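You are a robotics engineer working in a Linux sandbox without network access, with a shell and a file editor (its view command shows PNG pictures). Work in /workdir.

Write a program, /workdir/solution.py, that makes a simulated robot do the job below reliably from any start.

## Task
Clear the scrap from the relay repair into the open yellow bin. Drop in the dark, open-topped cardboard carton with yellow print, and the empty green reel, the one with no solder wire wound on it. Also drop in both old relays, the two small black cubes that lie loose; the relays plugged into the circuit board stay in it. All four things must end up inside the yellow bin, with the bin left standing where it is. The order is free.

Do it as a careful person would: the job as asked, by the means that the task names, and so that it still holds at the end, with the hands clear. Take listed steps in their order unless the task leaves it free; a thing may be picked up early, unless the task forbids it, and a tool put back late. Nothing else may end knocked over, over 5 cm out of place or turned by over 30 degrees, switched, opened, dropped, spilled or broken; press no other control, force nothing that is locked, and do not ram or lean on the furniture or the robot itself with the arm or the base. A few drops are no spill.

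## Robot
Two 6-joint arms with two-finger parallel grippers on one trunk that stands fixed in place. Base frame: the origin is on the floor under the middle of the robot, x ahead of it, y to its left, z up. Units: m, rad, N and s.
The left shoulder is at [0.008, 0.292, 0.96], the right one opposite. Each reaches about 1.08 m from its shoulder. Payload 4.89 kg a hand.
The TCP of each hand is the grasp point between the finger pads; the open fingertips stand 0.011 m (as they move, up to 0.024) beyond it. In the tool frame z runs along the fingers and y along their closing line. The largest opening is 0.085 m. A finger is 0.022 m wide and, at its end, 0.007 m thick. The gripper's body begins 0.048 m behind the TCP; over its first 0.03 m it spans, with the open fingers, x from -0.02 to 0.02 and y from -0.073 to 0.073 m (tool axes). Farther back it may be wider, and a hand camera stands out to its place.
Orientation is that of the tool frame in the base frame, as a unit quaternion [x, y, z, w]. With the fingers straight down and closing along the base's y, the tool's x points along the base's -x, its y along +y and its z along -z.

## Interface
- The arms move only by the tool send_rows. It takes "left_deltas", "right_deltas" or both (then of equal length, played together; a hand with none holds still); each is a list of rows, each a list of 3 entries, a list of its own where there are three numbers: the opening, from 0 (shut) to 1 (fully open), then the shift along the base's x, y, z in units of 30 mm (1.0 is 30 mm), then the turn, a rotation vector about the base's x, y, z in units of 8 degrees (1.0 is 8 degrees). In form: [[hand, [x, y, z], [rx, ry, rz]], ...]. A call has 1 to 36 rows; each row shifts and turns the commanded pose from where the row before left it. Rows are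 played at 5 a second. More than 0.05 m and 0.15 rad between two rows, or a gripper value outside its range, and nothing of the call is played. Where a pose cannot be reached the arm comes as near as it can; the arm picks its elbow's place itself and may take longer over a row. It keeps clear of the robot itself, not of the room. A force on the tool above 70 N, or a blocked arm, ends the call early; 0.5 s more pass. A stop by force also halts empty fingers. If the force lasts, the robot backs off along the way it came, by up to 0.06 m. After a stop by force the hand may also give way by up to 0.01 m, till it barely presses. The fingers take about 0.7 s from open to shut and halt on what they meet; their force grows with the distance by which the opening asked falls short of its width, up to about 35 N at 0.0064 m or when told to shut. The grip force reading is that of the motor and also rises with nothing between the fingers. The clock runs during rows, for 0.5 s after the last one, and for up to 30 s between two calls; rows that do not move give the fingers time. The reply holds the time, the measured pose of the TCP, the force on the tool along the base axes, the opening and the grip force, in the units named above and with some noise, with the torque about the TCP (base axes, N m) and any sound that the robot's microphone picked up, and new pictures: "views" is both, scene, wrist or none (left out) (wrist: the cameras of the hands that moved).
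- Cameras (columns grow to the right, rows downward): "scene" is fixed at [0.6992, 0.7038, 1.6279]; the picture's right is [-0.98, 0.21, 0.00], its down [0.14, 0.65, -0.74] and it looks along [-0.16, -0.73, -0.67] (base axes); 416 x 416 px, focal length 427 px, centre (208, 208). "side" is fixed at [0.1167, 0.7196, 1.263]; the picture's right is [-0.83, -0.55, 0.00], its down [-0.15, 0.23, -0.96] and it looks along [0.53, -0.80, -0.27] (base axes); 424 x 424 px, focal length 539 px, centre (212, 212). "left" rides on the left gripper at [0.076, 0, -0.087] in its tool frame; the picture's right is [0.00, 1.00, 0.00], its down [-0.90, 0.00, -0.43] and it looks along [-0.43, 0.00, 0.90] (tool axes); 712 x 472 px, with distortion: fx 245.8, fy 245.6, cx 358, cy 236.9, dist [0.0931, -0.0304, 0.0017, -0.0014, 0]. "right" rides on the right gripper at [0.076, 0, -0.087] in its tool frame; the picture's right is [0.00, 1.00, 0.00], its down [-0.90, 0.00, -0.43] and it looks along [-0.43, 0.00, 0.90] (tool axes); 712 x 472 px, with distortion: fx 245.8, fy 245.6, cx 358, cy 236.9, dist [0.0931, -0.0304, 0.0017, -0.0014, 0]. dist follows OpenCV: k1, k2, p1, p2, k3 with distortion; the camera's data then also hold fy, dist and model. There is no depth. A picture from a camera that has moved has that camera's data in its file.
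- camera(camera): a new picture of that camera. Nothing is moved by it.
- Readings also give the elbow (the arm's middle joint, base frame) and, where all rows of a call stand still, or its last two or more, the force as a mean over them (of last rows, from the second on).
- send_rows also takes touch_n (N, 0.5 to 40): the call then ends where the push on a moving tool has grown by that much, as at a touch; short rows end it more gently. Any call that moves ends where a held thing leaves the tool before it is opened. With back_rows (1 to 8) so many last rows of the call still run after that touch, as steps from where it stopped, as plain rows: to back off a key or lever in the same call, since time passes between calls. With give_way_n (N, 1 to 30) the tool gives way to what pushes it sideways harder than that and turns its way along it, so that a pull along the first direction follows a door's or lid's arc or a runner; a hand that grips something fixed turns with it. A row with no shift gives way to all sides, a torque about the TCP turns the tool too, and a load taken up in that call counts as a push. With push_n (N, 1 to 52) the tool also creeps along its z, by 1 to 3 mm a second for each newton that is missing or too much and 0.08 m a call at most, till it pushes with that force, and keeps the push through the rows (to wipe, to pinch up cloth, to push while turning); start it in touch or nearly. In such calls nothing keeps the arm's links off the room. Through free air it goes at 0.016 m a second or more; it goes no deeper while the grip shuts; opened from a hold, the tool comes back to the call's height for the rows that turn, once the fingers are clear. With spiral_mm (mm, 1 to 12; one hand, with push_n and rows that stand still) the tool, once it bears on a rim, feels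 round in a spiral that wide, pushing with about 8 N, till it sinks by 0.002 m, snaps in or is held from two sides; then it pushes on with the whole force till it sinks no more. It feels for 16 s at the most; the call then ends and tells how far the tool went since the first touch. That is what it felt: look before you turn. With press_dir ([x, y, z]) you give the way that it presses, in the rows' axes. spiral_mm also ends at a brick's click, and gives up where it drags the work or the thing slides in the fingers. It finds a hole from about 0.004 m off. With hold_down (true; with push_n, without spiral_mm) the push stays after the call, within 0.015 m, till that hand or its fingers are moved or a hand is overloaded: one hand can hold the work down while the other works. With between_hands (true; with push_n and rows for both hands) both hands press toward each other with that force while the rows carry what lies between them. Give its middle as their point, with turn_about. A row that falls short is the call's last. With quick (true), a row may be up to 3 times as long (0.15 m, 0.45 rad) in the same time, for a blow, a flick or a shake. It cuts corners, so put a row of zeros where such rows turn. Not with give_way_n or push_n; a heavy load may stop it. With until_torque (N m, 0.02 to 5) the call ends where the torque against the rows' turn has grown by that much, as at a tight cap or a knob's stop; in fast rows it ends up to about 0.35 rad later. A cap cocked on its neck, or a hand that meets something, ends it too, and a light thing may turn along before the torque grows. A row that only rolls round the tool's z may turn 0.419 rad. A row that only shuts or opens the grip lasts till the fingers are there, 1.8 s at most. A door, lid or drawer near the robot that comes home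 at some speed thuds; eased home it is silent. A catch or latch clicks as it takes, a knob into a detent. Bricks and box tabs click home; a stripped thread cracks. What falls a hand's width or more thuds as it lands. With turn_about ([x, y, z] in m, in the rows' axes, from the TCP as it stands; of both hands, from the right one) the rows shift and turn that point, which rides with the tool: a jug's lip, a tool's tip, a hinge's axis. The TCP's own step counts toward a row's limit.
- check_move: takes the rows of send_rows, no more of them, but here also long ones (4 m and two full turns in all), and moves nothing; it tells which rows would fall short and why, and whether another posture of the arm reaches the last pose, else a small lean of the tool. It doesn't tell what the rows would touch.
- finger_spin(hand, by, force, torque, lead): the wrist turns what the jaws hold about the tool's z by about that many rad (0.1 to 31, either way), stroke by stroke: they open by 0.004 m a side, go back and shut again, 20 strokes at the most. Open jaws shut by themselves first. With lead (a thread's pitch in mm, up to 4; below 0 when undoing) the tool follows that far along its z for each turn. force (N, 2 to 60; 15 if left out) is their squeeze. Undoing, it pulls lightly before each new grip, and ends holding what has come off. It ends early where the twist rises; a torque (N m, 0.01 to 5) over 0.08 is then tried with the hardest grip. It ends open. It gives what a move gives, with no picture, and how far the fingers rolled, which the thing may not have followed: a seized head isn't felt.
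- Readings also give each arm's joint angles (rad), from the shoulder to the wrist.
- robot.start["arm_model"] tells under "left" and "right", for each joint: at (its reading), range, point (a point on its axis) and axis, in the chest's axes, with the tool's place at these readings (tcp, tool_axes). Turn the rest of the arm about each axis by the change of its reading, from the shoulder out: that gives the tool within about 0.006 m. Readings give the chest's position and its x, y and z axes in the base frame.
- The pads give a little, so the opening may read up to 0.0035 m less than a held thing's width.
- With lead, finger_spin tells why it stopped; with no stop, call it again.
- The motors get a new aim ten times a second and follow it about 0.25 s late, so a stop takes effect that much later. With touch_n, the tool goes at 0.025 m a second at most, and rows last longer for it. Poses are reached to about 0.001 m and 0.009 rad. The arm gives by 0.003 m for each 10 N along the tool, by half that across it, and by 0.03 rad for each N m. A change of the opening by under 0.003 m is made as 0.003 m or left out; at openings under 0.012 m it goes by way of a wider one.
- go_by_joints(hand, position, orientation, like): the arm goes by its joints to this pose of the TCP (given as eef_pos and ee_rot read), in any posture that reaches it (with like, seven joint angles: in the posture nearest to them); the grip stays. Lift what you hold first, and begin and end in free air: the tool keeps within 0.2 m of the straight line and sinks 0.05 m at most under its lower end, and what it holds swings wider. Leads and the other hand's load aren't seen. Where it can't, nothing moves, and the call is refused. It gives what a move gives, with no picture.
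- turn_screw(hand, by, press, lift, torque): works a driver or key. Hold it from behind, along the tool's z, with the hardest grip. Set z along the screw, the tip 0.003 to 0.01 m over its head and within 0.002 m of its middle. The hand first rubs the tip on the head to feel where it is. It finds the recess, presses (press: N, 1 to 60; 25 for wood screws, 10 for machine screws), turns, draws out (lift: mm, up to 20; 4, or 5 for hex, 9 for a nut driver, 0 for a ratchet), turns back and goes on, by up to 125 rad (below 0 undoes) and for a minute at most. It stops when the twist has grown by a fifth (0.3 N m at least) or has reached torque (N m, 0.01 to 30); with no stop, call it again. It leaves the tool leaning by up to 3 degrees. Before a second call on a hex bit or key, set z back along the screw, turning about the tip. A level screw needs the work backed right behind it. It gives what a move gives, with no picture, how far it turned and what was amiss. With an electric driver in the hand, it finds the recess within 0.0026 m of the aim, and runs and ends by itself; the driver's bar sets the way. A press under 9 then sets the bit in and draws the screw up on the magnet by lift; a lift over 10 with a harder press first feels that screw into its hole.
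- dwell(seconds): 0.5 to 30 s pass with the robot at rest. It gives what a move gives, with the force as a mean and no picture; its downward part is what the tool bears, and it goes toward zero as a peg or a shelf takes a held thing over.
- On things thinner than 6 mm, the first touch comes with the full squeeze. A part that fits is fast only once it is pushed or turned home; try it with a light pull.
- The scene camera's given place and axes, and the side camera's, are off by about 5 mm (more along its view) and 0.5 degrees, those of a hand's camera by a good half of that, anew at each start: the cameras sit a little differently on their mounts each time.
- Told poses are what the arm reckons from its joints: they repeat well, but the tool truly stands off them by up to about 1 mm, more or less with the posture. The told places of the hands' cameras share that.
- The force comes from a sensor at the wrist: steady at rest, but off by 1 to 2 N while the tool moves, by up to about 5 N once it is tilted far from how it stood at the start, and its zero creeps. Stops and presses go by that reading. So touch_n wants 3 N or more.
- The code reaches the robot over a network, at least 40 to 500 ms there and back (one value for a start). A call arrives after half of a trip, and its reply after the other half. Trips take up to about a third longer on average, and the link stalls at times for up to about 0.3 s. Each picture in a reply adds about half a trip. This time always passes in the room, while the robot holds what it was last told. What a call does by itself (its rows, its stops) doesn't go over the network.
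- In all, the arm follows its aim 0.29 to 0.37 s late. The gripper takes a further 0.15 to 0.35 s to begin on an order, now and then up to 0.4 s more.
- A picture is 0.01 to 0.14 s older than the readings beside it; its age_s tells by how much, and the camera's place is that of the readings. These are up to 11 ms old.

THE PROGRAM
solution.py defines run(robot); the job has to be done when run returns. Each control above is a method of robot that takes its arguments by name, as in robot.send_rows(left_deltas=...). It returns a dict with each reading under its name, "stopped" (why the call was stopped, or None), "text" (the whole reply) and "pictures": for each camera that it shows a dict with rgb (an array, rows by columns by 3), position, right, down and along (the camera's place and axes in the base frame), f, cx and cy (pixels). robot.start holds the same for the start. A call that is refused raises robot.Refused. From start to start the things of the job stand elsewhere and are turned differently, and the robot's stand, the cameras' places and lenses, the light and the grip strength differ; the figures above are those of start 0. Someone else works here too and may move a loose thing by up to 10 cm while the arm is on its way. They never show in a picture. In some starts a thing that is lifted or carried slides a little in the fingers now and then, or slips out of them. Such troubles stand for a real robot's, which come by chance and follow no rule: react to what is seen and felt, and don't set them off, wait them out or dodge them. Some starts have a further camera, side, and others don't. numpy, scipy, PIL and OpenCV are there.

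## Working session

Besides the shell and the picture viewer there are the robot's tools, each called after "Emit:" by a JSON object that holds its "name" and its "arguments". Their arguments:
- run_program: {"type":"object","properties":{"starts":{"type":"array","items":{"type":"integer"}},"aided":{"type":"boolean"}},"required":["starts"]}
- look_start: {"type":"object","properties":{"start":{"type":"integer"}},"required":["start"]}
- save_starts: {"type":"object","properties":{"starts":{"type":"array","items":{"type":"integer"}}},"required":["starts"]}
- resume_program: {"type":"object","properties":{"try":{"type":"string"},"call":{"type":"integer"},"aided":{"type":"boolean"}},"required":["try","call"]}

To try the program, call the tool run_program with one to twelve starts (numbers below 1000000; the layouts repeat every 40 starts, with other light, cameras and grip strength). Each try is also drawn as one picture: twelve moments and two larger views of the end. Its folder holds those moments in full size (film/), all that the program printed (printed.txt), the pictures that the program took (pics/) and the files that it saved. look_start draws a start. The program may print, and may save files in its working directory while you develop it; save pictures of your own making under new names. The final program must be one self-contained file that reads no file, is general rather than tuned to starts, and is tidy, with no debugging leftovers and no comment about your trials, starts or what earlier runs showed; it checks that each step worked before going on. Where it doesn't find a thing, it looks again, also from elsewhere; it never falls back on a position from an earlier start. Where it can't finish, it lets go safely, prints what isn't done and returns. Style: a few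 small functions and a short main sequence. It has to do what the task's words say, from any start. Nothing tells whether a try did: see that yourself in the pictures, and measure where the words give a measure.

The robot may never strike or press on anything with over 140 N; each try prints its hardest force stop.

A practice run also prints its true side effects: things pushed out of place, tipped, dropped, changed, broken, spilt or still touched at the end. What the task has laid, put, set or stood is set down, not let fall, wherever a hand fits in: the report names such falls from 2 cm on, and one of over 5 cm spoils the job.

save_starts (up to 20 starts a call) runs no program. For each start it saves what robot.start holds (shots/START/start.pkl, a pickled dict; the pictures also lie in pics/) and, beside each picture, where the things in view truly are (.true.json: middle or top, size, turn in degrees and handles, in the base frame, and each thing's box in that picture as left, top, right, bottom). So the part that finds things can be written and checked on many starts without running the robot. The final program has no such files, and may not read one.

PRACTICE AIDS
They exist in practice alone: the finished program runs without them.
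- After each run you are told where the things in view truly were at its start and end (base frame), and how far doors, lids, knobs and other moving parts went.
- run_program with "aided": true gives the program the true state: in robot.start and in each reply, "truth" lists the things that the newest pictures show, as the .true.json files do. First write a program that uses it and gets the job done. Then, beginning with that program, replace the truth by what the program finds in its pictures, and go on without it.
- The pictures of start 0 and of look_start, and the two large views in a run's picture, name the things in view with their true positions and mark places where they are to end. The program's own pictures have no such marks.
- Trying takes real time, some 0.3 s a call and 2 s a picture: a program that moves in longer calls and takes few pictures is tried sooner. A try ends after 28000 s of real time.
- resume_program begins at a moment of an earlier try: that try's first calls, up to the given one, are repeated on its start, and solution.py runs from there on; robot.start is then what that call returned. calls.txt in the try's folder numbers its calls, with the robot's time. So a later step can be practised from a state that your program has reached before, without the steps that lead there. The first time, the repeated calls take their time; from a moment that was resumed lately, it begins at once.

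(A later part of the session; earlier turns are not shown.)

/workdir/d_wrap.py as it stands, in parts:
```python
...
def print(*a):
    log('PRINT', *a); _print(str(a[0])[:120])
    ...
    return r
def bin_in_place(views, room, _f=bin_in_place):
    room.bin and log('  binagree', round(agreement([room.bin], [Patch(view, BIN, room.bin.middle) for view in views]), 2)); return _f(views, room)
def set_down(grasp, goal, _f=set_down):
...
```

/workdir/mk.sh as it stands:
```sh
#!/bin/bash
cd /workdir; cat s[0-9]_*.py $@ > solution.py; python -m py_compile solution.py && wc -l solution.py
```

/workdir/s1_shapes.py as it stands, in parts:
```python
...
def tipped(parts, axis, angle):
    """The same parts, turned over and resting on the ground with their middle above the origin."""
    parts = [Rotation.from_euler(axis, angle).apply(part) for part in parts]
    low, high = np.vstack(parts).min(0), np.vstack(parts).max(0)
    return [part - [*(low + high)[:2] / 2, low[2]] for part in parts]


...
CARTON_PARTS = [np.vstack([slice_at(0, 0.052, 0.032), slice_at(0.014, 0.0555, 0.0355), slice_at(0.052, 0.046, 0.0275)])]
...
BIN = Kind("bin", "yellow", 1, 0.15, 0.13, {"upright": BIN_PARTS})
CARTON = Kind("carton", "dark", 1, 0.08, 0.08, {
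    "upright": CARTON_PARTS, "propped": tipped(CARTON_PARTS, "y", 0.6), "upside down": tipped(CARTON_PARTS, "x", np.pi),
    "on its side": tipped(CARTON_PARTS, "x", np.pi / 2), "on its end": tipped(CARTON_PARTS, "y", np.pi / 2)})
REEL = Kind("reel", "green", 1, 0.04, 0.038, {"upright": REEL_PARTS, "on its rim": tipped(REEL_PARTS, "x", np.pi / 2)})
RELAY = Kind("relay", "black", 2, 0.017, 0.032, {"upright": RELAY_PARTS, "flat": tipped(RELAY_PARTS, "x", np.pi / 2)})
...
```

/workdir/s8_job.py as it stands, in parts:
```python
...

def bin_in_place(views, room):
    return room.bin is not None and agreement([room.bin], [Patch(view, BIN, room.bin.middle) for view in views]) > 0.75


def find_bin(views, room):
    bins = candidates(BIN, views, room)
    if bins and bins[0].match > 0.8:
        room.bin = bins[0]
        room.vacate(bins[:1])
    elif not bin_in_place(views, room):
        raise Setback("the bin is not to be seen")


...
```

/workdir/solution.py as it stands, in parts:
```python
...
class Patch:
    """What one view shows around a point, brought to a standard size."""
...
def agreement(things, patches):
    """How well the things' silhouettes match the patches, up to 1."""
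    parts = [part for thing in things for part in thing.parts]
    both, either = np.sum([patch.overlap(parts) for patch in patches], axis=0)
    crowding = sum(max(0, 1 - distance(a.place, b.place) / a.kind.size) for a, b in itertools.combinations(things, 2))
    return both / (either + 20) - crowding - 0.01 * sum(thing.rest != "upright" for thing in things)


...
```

Emit:
{"name": "run_program", "arguments": {"starts": [261,262,263,264,265,266,268]}}

```text
start 261: the program ran to its end; ended at 496 s after 239 calls; force stops 0; side effects: none; picture: runs/020_start261/film.png
truly, at the start (base frame, m): box of wood screws middle [0.614, -0.266, 0.876], turned 27.0 degrees; scrap parts bin middle [0.595, 0.165, 0.9], turned 5.0 degrees; empty reel middle [0.639, -0.096, 0.862], turned -38.0 degrees; old relay middle [0.794, -0.004, 0.861], turned 15.0 degrees; old relay middle [0.816, -0.002, 0.861], turned -135.0 degrees
truly, at the end (base frame, m): box of wood screws middle [0.593, 0.17, 0.894], turned 94.0 degrees; scrap parts bin middle [0.595, 0.165, 0.9], turned 5.0 degrees; empty reel middle [0.599, 0.118, 0.865], turned -41.0 degrees; old relay middle [0.627, 0.09, 0.862], turned -134.0 degrees; old relay middle [0.583, 0.093, 0.862], turned -81.0 degrees
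truly, parts that move: test key slides from 0 (shut) to 2 (open) mm: -0 at the start, -0 to -0 on the way, -0 at the end; meter dial turns from 0 (shut) to 120 (open) degrees: 0 at the start, 0 to 0 on the way, 0 at the end; volt dial turns from 0 (shut) to 270 (open) degrees: 0 at the start, 0 to 0 on the way, 0 at the end; black tweezers leg turns from 0 (shut) to 2 (open) degrees: -0 at the start, -0 to -0 on the way, -0 at the end; station power key slides from 0 (shut) to 2 (open) mm: -0 at the start, -0 to -0 on the way, -0 at the end; heat dial turns from 0 (shut) to 270 (open) degrees: 108 at the start, 108 to 108 on the way, 108 at the end; cover flap turns from 0 (shut) to 110 (open) degrees: -0 at the start, -0 to -0 on the way, -0 at the end; key ring turns from -70 (shut) to 70 (open) degrees: -0 at the start, -0 to -0 on the way, -0 at the end
Setback: injected hold.
All four things are in the bin.

start 262: the program ran to its end; ended at 509 s after 235 calls; force stops 0; side effects: none; picture: runs/020_start262/film.png
truly, at the start (base frame, m): box of wood screws middle [0.663, -0.191, 0.876], turned -104.0 degrees; scrap parts bin middle [0.627, 0.264, 0.9], turned -112.0 degrees; empty reel middle [0.76, -0.16, 0.862], turned -3.0 degrees; old relay middle [0.894, 0.046, 0.861], turned 15.0 degrees; old relay middle [0.916, 0.048, 0.861], turned -135.0 degrees
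truly, at the end (base frame, m): box of wood screws middle [0.632, 0.26, 0.894], turned -22.0 degrees; scrap parts bin middle [0.627, 0.264, 0.9], turned -112.0 degrees; empty reel middle [0.583, 0.281, 0.867], turned 131.0 degrees; old relay middle [0.561, 0.25, 0.862], turned -22.0 degrees; old relay middle [0.58, 0.318, 0.862], turned -17.0 degrees
truly, parts that move: test key slides from 0 (shut) to 2 (open) mm: -0 at the start, -0 to -0 on the way, -0 at the end; cover flap turns from 0 (shut) to 110 (open) degrees: -0 at the start, -0 to -0 on the way, -0 at the end; black tweezers leg turns from 0 (shut) to 2 (open) degrees: -0 at the start, -0 to -0 on the way, -0 at the end; key ring turns from -70 (shut) to 70 (open) degrees: -0 at the start, -0 to -0 on the way, -0 at the end
Setback: injected relay.
Setback: injected reel.
All four things are in the bin.

start 263: the program ran to its end; ended at 639 s after 300 calls; force stops 0; side effects: none; picture: runs/020_start263/film.png
truly, at the start (base frame, m): box of wood screws middle [0.636, -0.236, 0.876], turned 84.0 degrees; scrap parts bin middle [0.73, 0.277, 0.9], turned 91.0 degrees; empty reel middle [0.764, -0.017, 0.862], turned 155.0 degrees; old relay middle [0.894, -0.004, 0.861], turned 15.0 degrees; old relay middle [0.916, -0.002, 0.861], turned -135.0 degrees
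truly, at the end (base frame, m): box of wood screws middle [0.727, 0.272, 0.894], turned 7.0 degrees; scrap parts bin middle [0.728, 0.269, 0.9], turned 94.0 degrees; empty reel middle [0.78, 0.284, 0.865], turned -105.0 degrees; old relay middle [0.799, 0.305, 0.862], turned 79.0 degrees; old relay middle [0.795, 0.241, 0.862], turned -152.0 degrees
truly, parts that move: test key slides from 0 (shut) to 2 (open) mm: -0 at the start, -0 to -0 on the way, -0 at the end; cover flap turns from 0 (shut) to 110 (open) degrees: -0 at the start, -0 to -0 on the way, -0 at the end; black tweezers leg turns from 0 (shut) to 2 (open) degrees: -0 at the start, -0 to -0 on the way, -0 at the end; key ring turns from -70 (shut) to 70 (open) degrees: -0 at the start, -0 to -0 on the way, -0 at the end; station power key slides from 0 (shut) to 2 (open) mm: -0 at the start, -0 to -0 on the way, -0 at the end; heat dial turns from 0 (shut) to 270 (open) degrees: 108 at the start, 108 to 108 on the way, 108 at the end
Setback: injected survey.
Setback: the fingers did not close on the relay.
Setback: injected relay.
Setback: injected reel.
Setback: the reel no longer lies where it was seen.
All four things are in the bin.

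start 264: the program ran to its end; ended at 511 s after 226 calls; force stops 0; side effects: none; picture: runs/020_start264/film.png
truly, at the start (base frame, m): box of wood screws middle [0.631, -0.383, 0.876], turned 87.0 degrees; scrap parts bin middle [0.626, 0.272, 0.9], turned 123.0 degrees; empty reel middle [0.584, 0.065, 0.862], turned -57.0 degrees; old relay middle [0.844, -0.004, 0.861], turned 15.0 degrees; old relay middle [0.866, -0.002, 0.861], turned -135.0 degrees
truly, at the end (base frame, m): box of wood screws middle [0.6, 0.29, 0.895], turned 36.0 degrees; scrap parts bin middle [0.611, 0.296, 0.9], turned 124.0 degrees; empty reel middle [0.638, 0.318, 0.865], turned -61.0 degrees; old relay middle [0.669, 0.309, 0.862], turned -133.0 degrees; old relay middle [0.641, 0.351, 0.862], turned 20.0 degrees
truly, parts that move: test key slides from 0 (shut) to 2 (open) mm: -0 at the start, -0 to -0 on the way, -0 at the end; meter dial turns from 0 (shut) to 120 (open) degrees: 0 at the start, 0 to 0 on the way, 0 at the end; black tweezers leg turns from 0 (shut) to 2 (open) degrees: -0 at the start, -0 to -0 on the way, -0 at the end; cover flap turns from 0 (shut) to 110 (open) degrees: -0 at the start, -0 to -0 on the way, -0 at the end; key ring turns from -70 (shut) to 70 (open) degrees: -0 at the start, -0 to -0 on the way, -0 at the end; preheater power key slides from 0 (shut) to 2 (open) mm: -0 at the start, -0 to -0 on the way, -0 at the end; heat dial turns from 0 (shut) to 270 (open) degrees: 108 at the start, 108 to 108 on the way, 108 at the end
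Setback: the right arm did not arrive: stopped in row 7 (right hand): the held thing left the tool; the commanded pose i
All four things are in the bin.

start 265: the program ran to its end; ended at 531 s after 263 calls; force stops 0; side effects: none; picture: runs/020_start265/film.png
truly, at the start (base frame, m): box of wood screws middle [0.619, -0.37, 0.876], turned -17.0 degrees; scrap parts bin middle [0.683, 0.364, 0.9], turned -106.0 degrees; empty reel middle [0.72, -0.055, 0.862], turned 114.0 degrees; old relay middle [0.894, -0.004, 0.861], turned 15.0 degrees; old relay middle [0.916, -0.002, 0.861], turned -135.0 degrees
truly, at the end (base frame, m): box of wood screws middle [0.689, 0.365, 0.896], turned -16.0 degrees; scrap parts bin middle [0.682, 0.362, 0.9], turned -105.0 degrees; empty reel middle [0.648, 0.379, 0.865], turned 41.0 degrees; old relay middle [0.62, 0.367, 0.862], turned 171.0 degrees; old relay middle [0.641, 0.407, 0.862], turned -119.0 degrees
truly, parts that move: test key slides from 0 (shut) to 2 (open) mm: -0 at the start, -0 to -0 on the way, -0 at the end; cover flap turns from 0 (shut) to 110 (open) degrees: -0 at the start, -0 to -0 on the way, -0 at the end; black tweezers leg turns from 0 (shut) to 2 (open) degrees: -0 at the start, -0 to -0 on the way, -0 at the end; key ring turns from -70 (shut) to 70 (open) degrees: -0 at the start, -0 to -0 on the way, -0 at the end; preheater power key slides from 0 (shut) to 2 (open) mm: -0 at the start, -0 to -0 on the way, -0 at the end; preheater dial turns from 0 (shut) to 240 (open) degrees: 0 at the start, 0 to 0 on the way, 0 at the end
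Setback: the reel no longer lies where it was seen.
Setback: injected hold.
All four things are in the bin.

start 266: the program ran to its end; ended at 530 s after 271 calls; force stops 0; side effects: none; picture: runs/020_start266/film.png
truly, at the start (base frame, m): box of wood screws middle [0.635, -0.372, 0.876], turned 13.0 degrees; scrap parts bin middle [0.563, 0.395, 0.9], turned 20.0 degrees; empty reel middle [0.532, 0.185, 0.862], turned 48.0 degrees; old relay middle [0.844, 0.047, 0.861], turned 15.0 degrees; old relay middle [0.866, 0.049, 0.861], turned -135.0 degrees
truly, at the end (base frame, m): box of wood screws middle [0.559, 0.401, 0.896], turned 108.0 degrees; scrap parts bin middle [0.563, 0.395, 0.9], turned 20.0 degrees; empty reel middle [0.595, 0.371, 0.87], turned 151.0 degrees; old relay middle [0.595, 0.338, 0.862], turned 130.0 degrees; old relay middle [0.557, 0.352, 0.862], turned -50.0 degrees
truly, parts that move: test key slides from 0 (shut) to 2 (open) mm: -0 at the start, -0 to -0 on the way, -0 at the end; meter dial turns from 0 (shut) to 120 (open) degrees: 0 at the start, 0 to 0 on the way, 0 at the end; black tweezers leg turns from 0 (shut) to 2 (open) degrees: -0 at the start, -0 to -0 on the way, -0 at the end; cover flap turns from 0 (shut) to 110 (open) degrees: -0 at the start, -0 to -0 on the way, -0 at the end; station power key slides from 0 (shut) to 2 (open) mm: -0 at the start, -0 to -0 on the way, -0 at the end; key ring turns from -70 (shut) to 70 (open) degrees: -0 at the start, -0 to -0 on the way, -0 at the end; preheater power key slides from 0 (shut) to 2 (open) mm: -0 at the start, -0 to -0 on the way, -0 at the end
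Setback: injected relay.
Setback: injected reel.
Setback: the left arm did not arrive: stopped in row 10 (left hand): the held thing left the tool; the commanded pose is
All four things are in the bin.

start 268: the program ran to its end; ended at 500 s after 247 calls; force stops 0; side effects: none; picture: runs/020_start268/film.png
truly, at the start (base frame, m): box of wood screws middle [0.63, -0.442, 0.876], turned -80.0 degrees; scrap parts bin middle [0.588, 0.262, 0.9], turned -74.0 degrees; empty reel middle [0.655, -0.054, 0.862], turned 133.0 degrees; old relay middle [0.844, -0.004, 0.861], turned 15.0 degrees; old relay middle [0.866, -0.002, 0.861], turned -135.0 degrees
truly, at the end (base frame, m): box of wood screws middle [0.599, 0.262, 0.895], turned -165.0 degrees; scrap parts bin middle [0.601, 0.266, 0.9], turned -74.0 degrees; empty reel middle [0.645, 0.276, 0.865], turned 87.0 degrees; old relay middle [0.678, 0.26, 0.862], turned -37.0 degrees; old relay middle [0.645, 0.318, 0.862], turned 43.0 degrees
truly, parts that move: test key slides from 0 (shut) to 2 (open) mm: -0 at the start, -0 to -0 on the way, -0 at the end; meter dial turns from 0 (shut) to 120 (open) degrees: 0 at the start, 0 to 0 on the way, 0 at the end; black tweezers leg turns from 0 (shut) to 2 (open) degrees: -0 at the start, -0 to -0 on the way, -0 at the end; cover flap turns from 0 (shut) to 110 (open) degrees: -0 at the start, -0 to -0 on the way, -0 at the end; key ring turns from -70 (shut) to 70 (open) degrees: -0 at the start, -0 to -0 on the way, -0 at the end; station power key slides from 0 (shut) to 2 (open) mm: -0 at the start, -0 to -0 on the way, -0 at the end
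Setback: the right arm did not arrive: stopped in row 14 (right hand): the held thing left the tool; the commanded pose 
Setback: the fingers met something on their way to the carton.
All four things are in the bin.
```

```bash
cd /workdir && f(){ grep -E "INJECT|examine|hover|STOP|best_plan|binagree|candidates \[bin|setdown|PRINT" runs/020_start$1/log.txt | sed -e 's/best_plan.*Grasp\[/G /' -e 's/examine.*-> /ex /' -e 's/stopped in row//' -e 's/candidates.*-> /bin /' -e 's/carton\//c\//g' -e 's/upright/up/g' | cut -c1-135; }; echo 264; f 264 | tail -22; echo 268; f 268 | tail -22; echo 263; f 263 | sed -n 3,14p; f 263 | grep -E "INJ|binagree" | tr '\n' ' '
```

```text
264
G left reel/up(0.5825,0.0666,-169|0.93) [ 0.582  0.067  0.027 -0.585  0.     0.   ] c0.000], into_bin] 2.9s
  hover [reel/up(0.5825,0.0666,-169|0.93)] -> [reel/up(0.5825,0.0666,-162|0.91)] shift 0.0
INJECT bin [0.556 0.292 0.833]
  binagree 0.34
bin [bin/up(0.6150,0.2890,34|0.96)] 0.3s
  setdown reel above 0 True
  binagree 0.94
ex [c/up(0.6316,-0.3829,87|0.89)] 2.0s
G right c/up(0.6316,-0.3829,87|0.89) [ 0.634 -0.334  0.052 -0.048  0.011  0.22 ] c0.000], into_bin] 2.4s
  hover [c/up(0.6316,-0.3829,87|0.89)] -> [c/up(0.6236,-0.3829,87|0.88)] shift 8.0
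INJECT bin [0.58  0.338 0.788]
  send right 48 {} [ 0.629 -0.237  0.099 -0.186  0.047  0.219] w 0.0 F [-0.1, 0.0, -0.7] STOP  7 (right hand): the held thing left the 
PRINT Setback: the right arm did not arrive:  7 (right hand): the held thing left the tool; the commanded pose is now the measured one.
ex [c/up(0.6291,-0.3351,84|0.90)] 3.4s
G right c/up(0.6291,-0.3351,84|0.90) [ 0.634 -0.287  0.052 -0.096  0.021  0.219] c0.000], into_bin] 2.5s
  hover [c/up(0.6291,-0.3351,84|0.90)] -> [c/up(0.6211,-0.3351,84|0.90)] shift 8.0
  binagree 0.04
bin [bin/up(0.6094,0.2932,34|0.95)] 0.2s
  send right 30 {'touch_n': 5} [ 0.634  0.31   0.08  -0.971  0.21   0.141] w 0.0024 F [0.0, -0.1, -2.3] STOP  30 (right hand): the forc
  setdown carton above 15 True
  binagree 0.92
PRINT All four things are in the bin.
268
  setdown reel above 1 True
  binagree 0.9
ex [c/up(0.6292,-0.4439,99|0.89)] 2.7s
G right c/up(0.6292,-0.4439,99|0.89) [ 0.622 -0.396  0.052  0.152 -0.033  0.217] c0.000], into_bin] 2.5s
  hover [c/up(0.6292,-0.4439,99|0.89)] -> [c/up(0.6244,-0.4471,94|0.85)] shift 5.8
INJECT bin [0.651 0.234 6.746]
  send right 48 {} [ 0.628 -0.185  0.099 -0.368  0.061  0.162] w 0.0 F [-0.2, -0.1, 0.2] STOP  14 (right hand): the held thing left the
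PRINT Setback: the right arm did not arrive:  14 (right hand): the held thing left the tool; the commanded pose is now the measured one
ex [c/up(0.6150,-0.2765,76|0.90)] 1.8s
G right c/up(0.6150,-0.2765,76|0.90) [ 0.626 -0.229  0.052 -0.236  0.051  0.214] c0.000], into_bin] 2.4s
  hover [c/up(0.6150,-0.2765,76|0.90)] -> [c/up(0.6150,-0.2765,76|0.90)] shift 0.0
  send right 12 {'touch_n': 5} [ 0.626 -0.229  0.069 -0.234  0.058  0.219] w 0.0399 F [0.6, -0.1, 1.0] STOP  11 (right hand): the force
PRINT Setback: the fingers met something on their way to the carton.
ex [c/up(0.6779,-0.2076,72|0.90)] 3.9s
G right c/up(0.6779,-0.2076,72|0.90) [ 0.693 -0.161  0.052 -0.316  0.068  0.209] c0.002], into_bin] 2.6s
  hover [c/up(0.6779,-0.2076,72|0.90)] -> [c/up(0.6747,-0.2044,72|0.89)] shift 4.5
  binagree 0.56
bin [bin/up(0.6006,0.2630,-163|0.95)] 0.3s
  send right 30 {'touch_n': 5} [ 0.634  0.273  0.079 -1.269  0.216  0.077] w 0.0026 F [-0.2, -0.9, -1.7] STOP  28 (right hand): the for
  setdown carton above 23 True
  binagree 0.92
PRINT All four things are in the bin.
263
bin [bin/up(0.7336,0.2766,1|0.95)] 0.7s
ex [relay/up(0.8948,-0.0017,-4|0.89), relay/up(0.9138,-0.0030,-28|0.89)] 3.0s
G left relay/up(0.8948,-0.0017,-4|0.89) [ 0.882 -0.011  0.034  0.723  0.395  0.232] c0.088], into_bin] 6.1s
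  hover [relay/up(0.8948,-0.0017,-4|0.89), relay/up(0.9138,-0.0030,-28|0.89)] -> [relay/up(0.8914,-0.0040,-10|0.85), relay/up(0.9104,-0
  send left 3 {} [ 0.882 -0.011  0.034  0.729  0.391  0.233] w 0.0 F [-2.1, -1.8, -1.0] STOP  2 (left hand): the held thing left the to
PRINT Setback: the fingers did not close on the relay.
ex [relay/up(0.9199,-0.0080,-11|0.87), relay/up(0.9073,0.0086,136|0.87)] 1.9s
G right relay/up(0.9199,-0.0080,-11|0.87) [ 0.916 -0.023  0.033 -1.771  0.127  0.407] c0.085], into_bin] 4.7s
  hover [relay/up(0.9199,-0.0080,-11|0.87), relay/up(0.9073,0.0086,136|0.87)] -> [relay/flat(0.9199,-0.0097,-11|0.79), relay/flat(0.909
INJECT drop relay at [0.807 0.199 0.132] bin-local [ 0.072 -0.079]
PRINT Setback: injected relay.
  binagree 0.97
INJECT drop relay at [0.807 0.199 0.132] bin-local [ 0.072 -0.079]   binagree 0.97   binagree 0.96   binagree 0.86   binagree 0.88   binagree 0.86 INJECT drop reel at [0.767 0.198 0.139] bin-local [ 0.033 -0.079]   binagree 0.86   binagree 0.86   binagree 0.84   binagree 0.86   binagree 0.65   binagree 0.93 
```

```bash
cd /workdir && python - <<'E'
def sub(f,a,b):
    s=open(f).read(); assert s.count(a)==1,(f,a,s.count(a)); open(f,'w').write(s.replace(a,b))
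sub('s8_job.py','''def bin_in_place(views, room):
    return room.bin is not None and agreement([room.bin], [Patch(view, BIN, room.bin.middle) for view in views]) > 0.75
''','''def bin_in_place(views, room, needed=0.75):
    return room.bin and agreement([room.bin], [Patch(view, BIN, room.bin.middle) for view in views]) > needed
''')
sub('s8_job.py','''    if not bin_in_place(views, room):
        find_bin(views, room)
    inside''','''    if not bin_in_place(views, room, 0.89):
        find_bin(views, room)
    inside''')
sub('s1_shapes.py','''    "upright": CARTON_PARTS, "propped": tipped(CARTON_PARTS, "y", 0.6), "upside down": tipped(CARTON_PARTS, "x", np.pi),
    "on its side": tipped(CARTON_PARTS, "x", np.pi / 2), "on its end": tipped(CARTON_PARTS, "y", np.pi / 2)})''','''    "upright": CARTON_PARTS, "propped": tipped(CARTON_PARTS, "y", 0.6),
    "on its end": tipped(CARTON_PARTS, "y", np.pi / 2), "on its side": tipped(CARTON_PARTS, "x", np.pi / 2),
    "upside down": tipped(CARTON_PARTS, "x", np.pi)})''')
s=open('d_wrap.py').read()
s=s.replace("def bin_in_place(views, room, _f=bin_in_place):","def bin_in_place(views, room, *a, _f=bin_in_place):").replace("return _f(views, room)","return _f(views, room, *a)")
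open('d_wrap.py','w').write(s)
E
./mk.sh; awk 'length>120{print FILENAME": "FNR}' solution.py; python - <<'E'
import ast,re
src=open('/workdir/solution.py').read(); t=ast.parse(src)
names=[n.name for n in ast.walk(t) if isinstance(n,(ast.FunctionDef,ast.ClassDef))]+[x.id for n in t.body if isinstance(n,ast.Assign) for x in n.targets if isinstance(x,ast.Name)]+[a.asname or a.name for n in t.body if isinstance(n,(ast.Import,ast.ImportFrom)) for a in n.names]
print('unused',[n for n in set(names) if len(re.findall(r'\b'+n+r'\b',src))<2])
print(sorted(((n.end_lineno-n.lineno+1,n.name) for n in ast.walk(t) if isinstance(n,ast.FunctionDef)),reverse=True)[:8])
print(re.findall(r'open\(|pickle|truth|log\(',src))
E
sed -n '/^# -* the job/,$p' solution.py
```

```text
1078 solution.py
unused ['run']
[(27, 'calibrate'), (21, 'identified'), (20, 'route'), (20, 'grasps'), (19, 'transfer'), (18, 'look_closely'), (18, 'colour_masks'), (17, 'examine')]
[]
# ---------------------------------------------------------------- the job

def still_there(thing, view, room):
    """Whether the thing lies as it was seen, so far as the bin does not hide it."""
    company = [other for other in of(thing.kind, room.loose) if 0 < distance(other.place, thing.place) < 0.04]
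    patch = Patch(view.ignore(view.masks["yellow"]), thing.kind, thing.middle)
    seen = fitted([thing, *company], [patch], (1, 0.5, 0.5, 0.2))[0]
    allowed = (0.0045 + 0.05 * thing.kind.size) * (1 + 2 * room.misses(thing))
    return seen.match > thing.match / 2 and distance(seen.place, thing.place) < allowed


def pick_up(grasp, room):
    arm, thing = grasp.arm, grasp.thing
    arm.grip(grasp.opening)
    arm.travel(raised(grasp.pose, HOVER))
    if not still_there(thing, arm.look(), room):
        raise Setback(f"the {thing.kind.name} no longer lies where it was seen")
    if arm.feel_down(grasp.pose) > 0.007:
        raise Setback(f"the fingers met something on their way to the {thing.kind.name}")
    arm.grip(0)
    if not (arm.holds() and 0.55 * grasp.width - 0.002 < arm.width < 1.3 * grasp.width + 0.005):
        raise Setback(f"the fingers did not close on the {thing.kind.name}")
    return True


def aim(grasp, target, room):
    goal, cost = target(grasp, room)
    if not np.isfinite(cost):
        raise Setback(f"the {grasp.thing.kind.name} cannot be brought to its place")
    return goal


def set_down(grasp, goal):
    """Lowers the held thing and releases it, unless it meets something far above the goal."""
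    arm = grasp.arm
    above = arm.feel_down(goal)
    if not arm.holds():
        raise Setback(f"the {grasp.thing.kind.name} slipped out of the fingers")
    if above < 0.01 + grasp.sag:
        arm.grip(grasp.release)
    return arm.opening > 0


def deliver(grasp, target, room):
    """Carries the held thing to its place; if the bin is not where it was, finds it anew."""
    arm, goal = grasp.arm, aim(grasp, target, room)
    arm.go(route(grasp, goal, room), 0.025)
    if (target is not into_bin or bin_in_place([arm.look(grasp.blocks)], room)) and set_down(grasp, goal):
        return
    arm.travel(arm.leaned(np.r_[room.bin.place[:2] + [0.05, 0], 0.25, arm.heading(room.bin.place), 0, 0]))
    find_bin([arm.look(grasp.blocks)], room)
    goal = aim(grasp, target, room)
    arm.travel(arm.leaned(raised(goal, 0.1 + grasp.sag)))
    if not set_down(grasp, goal):
        raise Setback(f"the {grasp.thing.kind.name} did not get down to its place")


def put_back(grasp):
    """Returns the thing to where it lay, if it is still in the hand."""
    if grasp.arm.holds():
        grasp.arm.travel(raised(grasp.pose, HOVER))
        set_down(grasp, grasp.pose)


def attempt(step, *arguments):
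    """What the step returns, or None after a setback."""
    try:
        return step(*arguments)
    except Setback as setback:
        print(f"Setback: {setback}.")


def transfer(things, arms, room, variety):
    """Tries to bring one of the things into the bin, or else within the other arm's reach, and checks the outcome."""
    grasp, target = best_plan(things, arms, room, variety)
    arm, thing = grasp.arm, grasp.thing
    make_way(arms, arm)
    if attempt(pick_up, grasp, room):
        attempt(deliver, grasp, target, room)
        attempt(put_back, grasp)
    else:
        room.missed.append(thing)
    last_held = replace(thing, place=grasp.middle_at(arm.pose) * [1, 1, 0])
    arm.let_go()
    room.loose.remove(thing)
    room.leads.insert(0, last_held)
    if distance(last_held.place, room.bin.place) < 0.17:
        to_go = room.still_to_go(thing.kind)
        look_into_bin(thing.kind, arms, room)
        if room.still_to_go(thing.kind) < to_go:
            room.leads.remove(last_held)


def clear_away(kind, arms, room):
    for tries in range(5 * kind.count):
        things = room.still_to_go(kind) and attempt(locate, kind, arms, room)
        if things:
            attempt(transfer, things, arms, room, 0.02 * max(tries - kind.count, 0))
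        elif things is not None:
            return


def report(room):
    missing = [kind.name for kind in SCRAP for _ in range(room.still_to_go(kind) if room else kind.count)]
    print(f"Not done, not seen in the bin: {', '.join(missing)}." if missing else "All four things are in the bin.")


def run(robot):
    arms = [Arm(robot, "right"), Arm(robot, "left")]
    room = attempt(get_bearings, arms, 0) or attempt(get_bearings, arms, 0.05)
    if room:
        for kind in SCRAP * 2:
            clear_away(kind, arms, room)
    for arm in arms:
        arm.let_go()
        attempt(arm.park)
    report(room)
```

Emit:
{"name": "run_program", "arguments": {"starts": [1000,1001,1002,1003,1004,1005,1006,1007,1008,1009,1010,1011]}}

```text
start 1000: the program ran to its end; ended at 450 s after 212 calls; force stops 0; side effects: none; picture: runs/021_start1000/film.png
truly, at the start (base frame, m): box of wood screws middle [0.701, -0.47, 0.876], turned 173.0 degrees; scrap parts bin middle [0.625, 0.296, 0.9], turned 122.0 degrees; empty reel middle [0.742, -0.186, 0.862], turned -34.0 degrees; old relay middle [0.844, -0.004, 0.861], turned 15.0 degrees; old relay middle [0.866, -0.002, 0.861], turned -135.0 degrees
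truly, at the end (base frame, m): box of wood screws middle [0.613, 0.29, 0.891], turned -150.0 degrees; scrap parts bin middle [0.625, 0.296, 0.9], turned 122.0 degrees; empty reel middle [0.674, 0.327, 0.865], turned -46.0 degrees; old relay middle [0.711, 0.309, 0.862], turned -152.0 degrees; old relay middle [0.66, 0.353, 0.862], turned 14.0 degrees
truly, parts that move: test key slides from 0 (shut) to 2 (open) mm: -0 at the start, -0 to -0 on the way, -0 at the end; meter dial turns from 0 (shut) to 120 (open) degrees: 0 at the start, 0 to 0 on the way, 0 at the end; black tweezers leg turns from 0 (shut) to 2 (open) degrees: -0 at the start, -0 to -0 on the way, -0 at the end; cover flap turns from 0 (shut) to 110 (open) degrees: -0 at the start, -0 to -0 on the way, -0 at the end; key ring turns from -70 (shut) to 70 (open) degrees: -0 at the start, -0 to -0 on the way, -0 at the end
Setback: the carton no longer lies where it was seen.
All four things are in the bin.

start 1001: the program ran to its end; ended at 373 s after 174 calls; force stops 0; side effects: none; picture: runs/021_start1001/film.png
truly, at the start (base frame, m): box of wood screws middle [0.511, -0.206, 0.876], turned -56.0 degrees; scrap parts bin middle [0.534, 0.304, 0.9], turned -160.0 degrees; empty reel middle [0.553, 0.059, 0.862], turned -66.0 degrees; old relay middle [0.794, -0.053, 0.861], turned 15.0 degrees; old relay middle [0.816, -0.051, 0.861], turned -135.0 degrees; red test clip middle [0.762, -0.278, 0.858], turned -90.0 degrees
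truly, at the end (base frame, m): box of wood screws middle [0.534, 0.299, 0.895], turned -71.0 degrees; scrap parts bin middle [0.534, 0.304, 0.9], turned -160.0 degrees; empty reel middle [0.518, 0.346, 0.865], turned -51.0 degrees; old relay middle [0.545, 0.36, 0.862], turned -161.0 degrees; old relay middle [0.488, 0.37, 0.862], turned 4.0 degrees
truly, parts that move: test key slides from 0 (shut) to 2 (open) mm: -0 at the start, -0 to -0 on the way, -0 at the end; meter dial turns from 0 (shut) to 120 (open) degrees: 0 at the start, 0 to 0 on the way, 0 at the end; volt dial turns from 0 (shut) to 270 (open) degrees: 0 at the start, 0 to 0 on the way, 0 at the end; key ring turns from -70 (shut) to 70 (open) degrees: -0 at the start, -0 to -0 on the way, -0 at the end; black tweezers leg turns from 0 (shut) to 2 (open) degrees: -0 at the start, -0 to -0 on the way, -0 at the end; cover flap turns from 0 (shut) to 110 (open) degrees: -0 at the start, -0 to -0 on the way, -0 at the end; preheater power key slides from 0 (shut) to 2 (open) mm: -0 at the start, -0 to -0 on the way, -0 at the end; station power key slides from 0 (shut) to 2 (open) mm: -0 at the start, -0 to -0 on the way, -0 at the end
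All four things are in the bin.

start 1002: the program ran to its end; ended at 418 s after 178 calls; force stops 0; side effects: none; picture: runs/021_start1002/film.png
truly, at the start (base frame, m): box of wood screws middle [0.557, -0.334, 0.876], turned -4.0 degrees; scrap parts bin middle [0.579, 0.319, 0.9], turned -178.0 degrees; empty reel middle [0.571, -0.141, 0.862], turned 0.0 degrees; old relay middle [0.794, -0.004, 0.861], turned 15.0 degrees; old relay middle [0.816, -0.002, 0.861], turned -135.0 degrees; red test clip middle [0.762, -0.228, 0.858], turned -90.0 degrees
truly, at the end (base frame, m): box of wood screws middle [0.581, 0.312, 0.894], turned 93.0 degrees; scrap parts bin middle [0.579, 0.319, 0.9], turned -178.0 degrees; empty reel middle [0.578, 0.366, 0.865], turned 23.0 degrees; old relay middle [0.613, 0.378, 0.862], turned -10.0 degrees; old relay middle [0.55, 0.378, 0.862], turned -148.0 degrees
truly, parts that move: test key slides from 0 (shut) to 2 (open) mm: -0 at the start, -0 to -0 on the way, -0 at the end; meter dial turns from 0 (shut) to 120 (open) degrees: 0 at the start, 0 to 0 on the way, 0 at the end; volt dial turns from 0 (shut) to 270 (open) degrees: 0 at the start, 0 to 0 on the way, 0 at the end; black tweezers leg turns from 0 (shut) to 2 (open) degrees: -0 at the start, -0 to -0 on the way, -0 at the end; station power key slides from 0 (shut) to 2 (open) mm: -0 at the start, -0 to -0 on the way, -0 at the end; heat dial turns from 0 (shut) to 270 (open) degrees: 108 at the start, 108 to 108 on the way, 108 at the end; cover flap turns from 0 (shut) to 110 (open) degrees: -0 at the start, -0 to -0 on the way, -0 at the end; key ring turns from -70 (shut) to 70 (open) degrees: -0 at the start, -0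 to -0 on the way, -0 at the end
All four things are in the bin.

start 1003: the program ran to its end; ended at 423 s after 204 calls; force stops 0; side effects: none; picture: runs/021_start1003/film.png
truly, at the start (base frame, m): box of wood screws middle [0.769, -0.402, 0.876], turned -82.0 degrees; scrap parts bin middle [0.657, 0.18, 0.9], turned 2.0 degrees; empty reel middle [0.769, 0.177, 0.862], turned -173.0 degrees; old relay middle [0.894, 0.046, 0.861], turned 15.0 degrees; old relay middle [0.916, 0.048, 0.861], turned -135.0 degrees
truly, at the end (base frame, m): box of wood screws middle [0.658, 0.187, 0.895], turned -87.0 degrees; scrap parts bin middle [0.657, 0.18, 0.9], turned 2.0 degrees; empty reel middle [0.66, 0.138, 0.865], turned -169.0 degrees; old relay middle [0.686, 0.116, 0.862], turned -70.0 degrees; old relay middle [0.643, 0.113, 0.862], turned -171.0 degrees
truly, parts that move: test key slides from 0 (shut) to 2 (open) mm: -0 at the start, -0 to -0 on the way, -0 at the end; meter dial turns from 0 (shut) to 120 (open) degrees: 0 at the start, 0 to 0 on the way, 0 at the end; cover flap turns from 0 (shut) to 110 (open) degrees: -0 at the start, -0 to -0 on the way, -0 at the end; black tweezers leg turns from 0 (shut) to 2 (open) degrees: -0 at the start, -0 to -0 on the way, -0 at the end; key ring turns from -70 (shut) to 70 (open) degrees: -0 at the start, -0 to -0 on the way, -0 at the end
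Setback: the reel no longer lies where it was seen.
All four things are in the bin.

start 1004: the program ran to its end; ended at 374 s after 173 calls; force stops 0; side effects: none; picture: runs/021_start1004/film.png
truly, at the start (base frame, m): box of wood screws middle [0.589, -0.174, 0.876], turned -109.0 degrees; scrap parts bin middle [0.527, 0.211, 0.9], turned -75.0 degrees; empty reel middle [0.688, -0.205, 0.862], turned 145.0 degrees; old relay middle [0.794, -0.053, 0.861], turned 15.0 degrees; old relay middle [0.816, -0.051, 0.861], turned -135.0 degrees
truly, at the end (base frame, m): box of wood screws middle [0.524, 0.212, 0.898], turned -162.0 degrees; scrap parts bin middle [0.527, 0.211, 0.9], turned -75.0 degrees; empty reel middle [0.488, 0.203, 0.865], turned 97.0 degrees; old relay middle [0.459, 0.211, 0.862], turned 72.0 degrees; old relay middle [0.478, 0.166, 0.862], turned -107.0 degrees
truly, parts that move: test key slides from 0 (shut) to 2 (open) mm: -0 at the start, -0 to -0 on the way, -0 at the end; meter dial turns from 0 (shut) to 120 (open) degrees: 0 at the start, 0 to 0 on the way, 0 at the end; volt dial turns from 0 (shut) to 270 (open) degrees: 0 at the start, 0 to 0 on the way, 0 at the end; key ring turns from -70 (shut) to 70 (open) degrees: -0 at the start, -0 to -0 on the way, -0 at the end; black tweezers leg turns from 0 (shut) to 2 (open) degrees: -0 at the start, -0 to -0 on the way, -0 at the end; cover flap turns from 0 (shut) to 110 (open) degrees: -0 at the start, -0 to -0 on the way, -0 at the end; preheater power key slides from 0 (shut) to 2 (open) mm: -0 at the start, -0 to -0 on the way, -0 at the end; station power key slides from 0 (shut) to 2 (open) mm: -0 at the start, -0 to -0 on the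 way, -0 at the end
All four things are in the bin.

start 1005: the program ran to its end; ended at 412 s after 172 calls; force stops 0; side effects: none; picture: runs/021_start1005/film.png
truly, at the start (base frame, m): box of wood screws middle [0.568, -0.334, 0.876], turned 67.0 degrees; scrap parts bin middle [0.645, 0.126, 0.9], turned 131.0 degrees; empty reel middle [0.594, -0.068, 0.862], turned 52.0 degrees; old relay middle [0.844, -0.003, 0.861], turned 15.0 degrees; old relay middle [0.866, -0.001, 0.861], turned -135.0 degrees
truly, at the end (base frame, m): box of wood screws middle [0.638, 0.124, 0.894], turned 43.0 degrees; scrap parts bin middle [0.645, 0.126, 0.9], turned 131.0 degrees; empty reel middle [0.68, 0.16, 0.865], turned 56.0 degrees; old relay middle [0.721, 0.154, 0.862], turned 170.0 degrees; old relay middle [0.667, 0.189, 0.862], turned -74.0 degrees
truly, parts that move: test key slides from 0 (shut) to 2 (open) mm: -0 at the start, -0 to -0 on the way, -0 at the end; meter dial turns from 0 (shut) to 120 (open) degrees: 0 at the start, 0 to 0 on the way, 0 at the end; black tweezers leg turns from 0 (shut) to 2 (open) degrees: -0 at the start, -0 to -0 on the way, -0 at the end; cover flap turns from 0 (shut) to 110 (open) degrees: -0 at the start, -0 to -0 on the way, -0 at the end; key ring turns from -70 (shut) to 70 (open) degrees: -0 at the start, -0 to -0 on the way, -0 at the end
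All four things are in the bin.

start 1006: the program ran to its end; ended at 360 s after 170 calls; force stops 0; side effects: none; picture: runs/021_start1006/film.png
truly, at the start (base frame, m): box of wood screws middle [0.76, -0.008, 0.876], turned -174.0 degrees; scrap parts bin middle [0.641, 0.404, 0.9], turned -73.0 degrees; empty reel middle [0.692, 0.154, 0.862], turned -111.0 degrees; old relay middle [0.894, 0.047, 0.861], turned 15.0 degrees; old relay middle [0.916, 0.049, 0.861], turned -135.0 degrees
truly, at the end (base frame, m): box of wood screws middle [0.645, 0.406, 0.894], turned -163.0 degrees; scrap parts bin middle [0.641, 0.404, 0.9], turned -73.0 degrees; empty reel middle [0.595, 0.392, 0.865], turned -148.0 degrees; old relay middle [0.585, 0.417, 0.862], turned 107.0 degrees; old relay middle [0.593, 0.359, 0.862], turned -118.0 degrees
truly, parts that move: test key slides from 0 (shut) to 2 (open) mm: -0 at the start, -0 to -0 on the way, -0 at the end; cover flap turns from 0 (shut) to 110 (open) degrees: -0 at the start, -0 to -0 on the way, -0 at the end; black tweezers leg turns from 0 (shut) to 2 (open) degrees: -0 at the start, -0 to -0 on the way, -0 at the end; key ring turns from -70 (shut) to 70 (open) degrees: -0 at the start, -0 to -0 on the way, -0 at the end; preheater power key slides from 0 (shut) to 2 (open) mm: -0 at the start, -0 to -0 on the way, -0 at the end
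All four things are in the bin.

start 1007: the program ran to its end; ended at 390 s after 175 calls; force stops 0; side effects: none; picture: runs/021_start1007/film.png
truly, at the start (base frame, m): box of wood screws middle [0.561, -0.298, 0.876], turned 30.0 degrees; scrap parts bin middle [0.671, 0.267, 0.9], turned -13.0 degrees; empty reel middle [0.737, 0.067, 0.862], turned -74.0 degrees; old relay middle [0.844, -0.054, 0.861], turned 15.0 degrees; old relay middle [0.866, -0.052, 0.861], turned -135.0 degrees
truly, at the end (base frame, m): box of wood screws middle [0.672, 0.269, 0.892], turned 75.0 degrees; scrap parts bin middle [0.671, 0.267, 0.9], turned -13.0 degrees; empty reel middle [0.653, 0.203, 0.865], turned -88.0 degrees; old relay middle [0.699, 0.211, 0.862], turned -43.0 degrees; old relay middle [0.626, 0.218, 0.862], turned -102.0 degrees
truly, parts that move: test key slides from 0 (shut) to 2 (open) mm: -0 at the start, -0 to -0 on the way, -0 at the end; meter dial turns from 0 (shut) to 120 (open) degrees: 0 at the start, 0 to 0 on the way, 0 at the end; key ring turns from -70 (shut) to 70 (open) degrees: -0 at the start, -0 to -0 on the way, -0 at the end; cover flap turns from 0 (shut) to 110 (open) degrees: -0 at the start, -0 to -0 on the way, -0 at the end; preheater power key slides from 0 (shut) to 2 (open) mm: -0 at the start, -0 to -0 on the way, -0 at the end; black tweezers leg turns from 0 (shut) to 2 (open) degrees: -0 at the start, -0 to -0 on the way, -0 at the end; station power key slides from 0 (shut) to 2 (open) mm: -0 at the start, -0 to -0 on the way, -0 at the end
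All four things are in the bin.

start 1008: the program ran to its end; ended at 549 s after 240 calls; force stops 0; side effects: none; picture: runs/021_start1008/film.png
truly, at the start (base frame, m): box of wood screws middle [0.712, -0.212, 0.876], turned 36.0 degrees; scrap parts bin middle [0.673, 0.135, 0.9], turned 176.0 degrees; empty reel middle [0.744, -0.014, 0.862], turned -136.0 degrees; old relay middle [0.894, -0.054, 0.861], turned 15.0 degrees; old relay middle [0.916, -0.052, 0.861], turned -135.0 degrees
truly, at the end (base frame, m): box of wood screws middle [0.675, 0.133, 0.891], turned -99.0 degrees; scrap parts bin middle [0.673, 0.135, 0.9], turned 176.0 degrees; empty reel middle [0.68, 0.204, 0.865], turned -113.0 degrees; old relay middle [0.708, 0.184, 0.862], turned 65.0 degrees; old relay middle [0.646, 0.196, 0.862], turned -135.0 degrees
truly, parts that move: test key slides from 0 (shut) to 2 (open) mm: -0 at the start, -0 to -0 on the way, -0 at the end; cover flap turns from 0 (shut) to 110 (open) degrees: -0 at the start, -0 to -0 on the way, -0 at the end; black tweezers leg turns from 0 (shut) to 2 (open) degrees: -0 at the start, -0 to -0 on the way, -0 at the end; key ring turns from -70 (shut) to 70 (open) degrees: -0 at the start, -0 to -0 on the way, -0 at the end
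Setback: the right arm did not arrive: stopped in row 15 (right hand): the held thing left the tool; the commanded pose is now the measured one.
Setback: the left arm did not arrive: stopped in row 21 (left hand): the held thing left the tool; the commanded pose is now the measured one.
All four things are in the bin.

start 1009: the program ran to its end; ended at 466 s after 190 calls; force stops 0; side effects: none; picture: runs/021_start1009/film.png
truly, at the start (base frame, m): box of wood screws middle [0.572, -0.234, 0.876], turned -118.0 degrees; scrap parts bin middle [0.587, 0.444, 0.9], turned 86.0 degrees; empty reel middle [0.494, -0.009, 0.862], turned -123.0 degrees; old relay middle [0.794, 0.047, 0.861], turned 15.0 degrees; old relay middle [0.816, 0.049, 0.861], turned -135.0 degrees
truly, at the end (base frame, m): box of wood screws middle [0.582, 0.444, 0.896], turned 172.0 degrees; scrap parts bin middle [0.587, 0.444, 0.9], turned 86.0 degrees; empty reel middle [0.627, 0.439, 0.865], turned 119.0 degrees; old relay middle [0.66, 0.419, 0.862], turned -64.0 degrees; old relay middle [0.644, 0.467, 0.862], turned 158.0 degrees
truly, parts that move: test key slides from 0 (shut) to 2 (open) mm: -0 at the start, -0 to -0 on the way, -0 at the end; meter dial turns from 0 (shut) to 120 (open) degrees: 0 at the start, 0 to 0 on the way, 0 at the end; volt dial turns from 0 (shut) to 270 (open) degrees: 0 at the start, 0 to 0 on the way, 0 at the end; black tweezers leg turns from 0 (shut) to 2 (open) degrees: -0 at the start, -0 to -0 on the way, -0 at the end; spray button slides from 0 (shut) to 3 (open) mm: -0 at the start, -0 to -0 on the way, -0 at the end; key ring turns from -70 (shut) to 70 (open) degrees: -0 at the start, -0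 to -0 on the way, -0 at the end; cover flap turns from 0 (shut) to 110 (open) degrees: -0 at the start, -0 to -0 on the way, -0 at the end; station power key slides from 0 (shut) to 2 (open) mm: -0 at the start, -0 to -0 on the way, -0 at the end
Setback: the left arm did not arrive: stopped in row 29 (left hand): the held thing left the tool; the commanded pose is now the measured one.
All four things are in the bin.

start 1010: the program ran to its end; ended at 482 s after 214 calls; force stops 0; side effects: none; picture: runs/021_start1010/film.png
truly, at the start (base frame, m): box of wood screws middle [0.554, -0.324, 0.876], turned 128.0 degrees; scrap parts bin middle [0.67, 0.314, 0.9], turned 32.0 degrees; empty reel middle [0.717, 0.053, 0.862], turned 159.0 degrees; old relay middle [0.844, -0.004, 0.861], turned 15.0 degrees; old relay middle [0.866, -0.002, 0.861], turned -135.0 degrees
truly, at the end (base frame, m): box of wood screws middle [0.671, 0.318, 0.893], turned 120.0 degrees; scrap parts bin middle [0.67, 0.314, 0.9], turned 32.0 degrees; empty reel middle [0.696, 0.267, 0.865], turned -171.0 degrees; old relay middle [0.684, 0.229, 0.862], turned 54.0 degrees; old relay middle [0.725, 0.284, 0.862], turned 160.0 degrees
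truly, parts that move: test key slides from 0 (shut) to 2 (open) mm: -0 at the start, -0 to -0 on the way, -0 at the end; meter dial turns from 0 (shut) to 120 (open) degrees: 0 at the start, 0 to 0 on the way, 0 at the end; black tweezers leg turns from 0 (shut) to 2 (open) degrees: -0 at the start, -0 to -0 on the way, -0 at the end; cover flap turns from 0 (shut) to 110 (open) degrees: -0 at the start, -0 to -0 on the way, -0 at the end; key ring turns from -70 (shut) to 70 (open) degrees: -0 at the start, -0 to -0 on the way, -0 at the end; station power key slides from 0 (shut) to 2 (open) mm: -0 at the start, -0 to -0 on the way, -0 at the end
Setback: the left arm did not arrive: stopped in row 9 (left hand): the held thing left the tool; the commanded pose is now the measured one.
All four things are in the bin.

start 1011: the program ran to its end; ended at 373 s after 174 calls; force stops 0; side effects: none; picture: runs/021_start1011/film.png
truly, at the start (base frame, m): box of wood screws middle [0.612, -0.42, 0.876], turned -173.0 degrees; scrap parts bin middle [0.705, 0.177, 0.9], turned 179.0 degrees; empty reel middle [0.697, -0.04, 0.862], turned -46.0 degrees; old relay middle [0.844, -0.004, 0.861], turned 15.0 degrees; old relay middle [0.866, -0.002, 0.861], turned -135.0 degrees
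truly, at the end (base frame, m): box of wood screws middle [0.704, 0.166, 0.893], turned -93.0 degrees; scrap parts bin middle [0.705, 0.177, 0.9], turned 179.0 degrees; empty reel middle [0.726, 0.225, 0.865], turned -34.0 degrees; old relay middle [0.751, 0.256, 0.862], turned -78.0 degrees; old relay middle [0.692, 0.232, 0.862], turned 142.0 degrees
truly, parts that move: test key slides from 0 (shut) to 2 (open) mm: -0 at the start, -0 to -0 on the way, -0 at the end; meter dial turns from 0 (shut) to 120 (open) degrees: 0 at the start, 0 to 0 on the way, 0 at the end; black tweezers leg turns from 0 (shut) to 2 (open) degrees: -0 at the start, -0 to -0 on the way, -0 at the end; cover flap turns from 0 (shut) to 110 (open) degrees: -0 at the start, -0 to -0 on the way, -0 at the end; key ring turns from -70 (shut) to 70 (open) degrees: -0 at the start, -0 to -0 on the way, -0 at the end; station power key slides from 0 (shut) to 2 (open) mm: -0 at the start, -0 to -0 on the way, -0 at the end
All four things are in the bin.
```

```bash
cd /workdir && ls runs/021_start1008 runs/021_start1008/film; cp solution.py final_candidate.py; cat > inside.py <<'E'
import sys, numpy as np
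for l in sys.stdin:
    a=list(map(float,l.split())); s=int(a[0]); bx,by,yaw=a[1:4]; f=np.radians(yaw-90); u=np.array([np.cos(f),np.sin(f)]); v=np.array([-u[1],u[0]])
    P=np.array(a[4:]).reshape(4,3); d=P[:,:2]-[bx,by]
    m=np.minimum(0.087-abs(d@u),0.053-abs(d@v))
    print(s,'middle to nearest wall, mm (carton, reel, relays):',np.round(m*1000).astype(int),'highest middle',P[:,2].max(),'OK' if (m>0).all() and P[:,2].max()<0.92 else 'BAD')
E
python inside.py <<'E'
1000 .625 .296 122 .613 .29 .891 .674 .327 .865 .711 .309 .862 .66 .353 .862
1001 .534 .304 -160 .534 .299 .895 .518 .346 .865 .545 .36 .862 .488 .37 .862
1002 .579 .319 -178 .581 .312 .894 .578 .366 .865 .613 .378 .862 .55 .378 .862
1003 .657 .18 2 .658 .187 .895 .66 .138 .865 .686 .116 .862 .643 .113 .862
1004 .527 .211 -75 .524 .212 .898 .488 .203 .865 .459 .211 .862 .478 .166 .862
1005 .645 .126 131 .638 .124 .894 .68 .16 .865 .721 .154 .862 .667 .189 .862
1006 .641 .404 -73 .645 .406 .894 .595 .392 .865 .585 .417 .862 .593 .359 .862
1007 .671 .267 -13 .672 .269 .892 .653 .203 .865 .699 .211 .862 .626 .218 .862
1008 .673 .135 176 .675 .133 .891 .68 .204 .865 .708 .184 .862 .646 .196 .862
1009 .587 .444 86 .582 .444 .896 .627 .439 .865 .66 .419 .862 .644 .467 .862
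1010 .67 .314 32 .671 .318 .893 .696 .267 .865 .684 .229 .862 .725 .284 .862
1011 .705 .177 179 .704 .166 .893 .726 .225 .865 .751 .256 .862 .692 .232 .862
E
```

```text
runs/021_start1008:
calls.txt
film
film.png
pics
printed.txt
solution.py

runs/021_start1008/film:
00_0s.png
01_23s.png
02_42s.png
03_83s.png
04_117s.png
05_157s.png
06_192s.png
07_242s.png
08_302s.png
09_377s.png
10_444s.png
11_549s.png
1000 middle to nearest wall, mm (carton, reel, relays): [52 29  7 23] highest middle 0.891 OK
1001 middle to nearest wall, mm (carton, reel, relays): [51 42 24  9] highest middle 0.895 OK
1002 middle to nearest wall, mm (carton, reel, relays): [51 40 17 26] highest middle 0.894 OK
1003 middle to nearest wall, mm (carton, reel, relays): [52 45 22 21] highest middle 0.895 OK
1004 middle to nearest wall, mm (carton, reel, relays): [51 47 21 22] highest middle 0.898 OK
1005 middle to nearest wall, mm (carton, reel, relays): [50 38 11 20] highest middle 0.894 OK
1006 middle to nearest wall, mm (carton, reel, relays): [52 40 24 24] highest middle 0.894 OK
1007 middle to nearest wall, mm (carton, reel, relays): [52 21 13 20] highest middle 0.892 OK
1008 middle to nearest wall, mm (carton, reel, relays): [51 18 22 22] highest middle 0.891 OK
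1009 middle to nearest wall, mm (carton, reel, relays): [53 47 12 26] highest middle 0.896 OK
1010 middle to nearest wall, mm (carton, reel, relays): [50 33  7 22] highest middle 0.893 OK
1011 middle to nearest wall, mm (carton, reel, relays): [52 33  7 32] highest middle 0.893 OK
```

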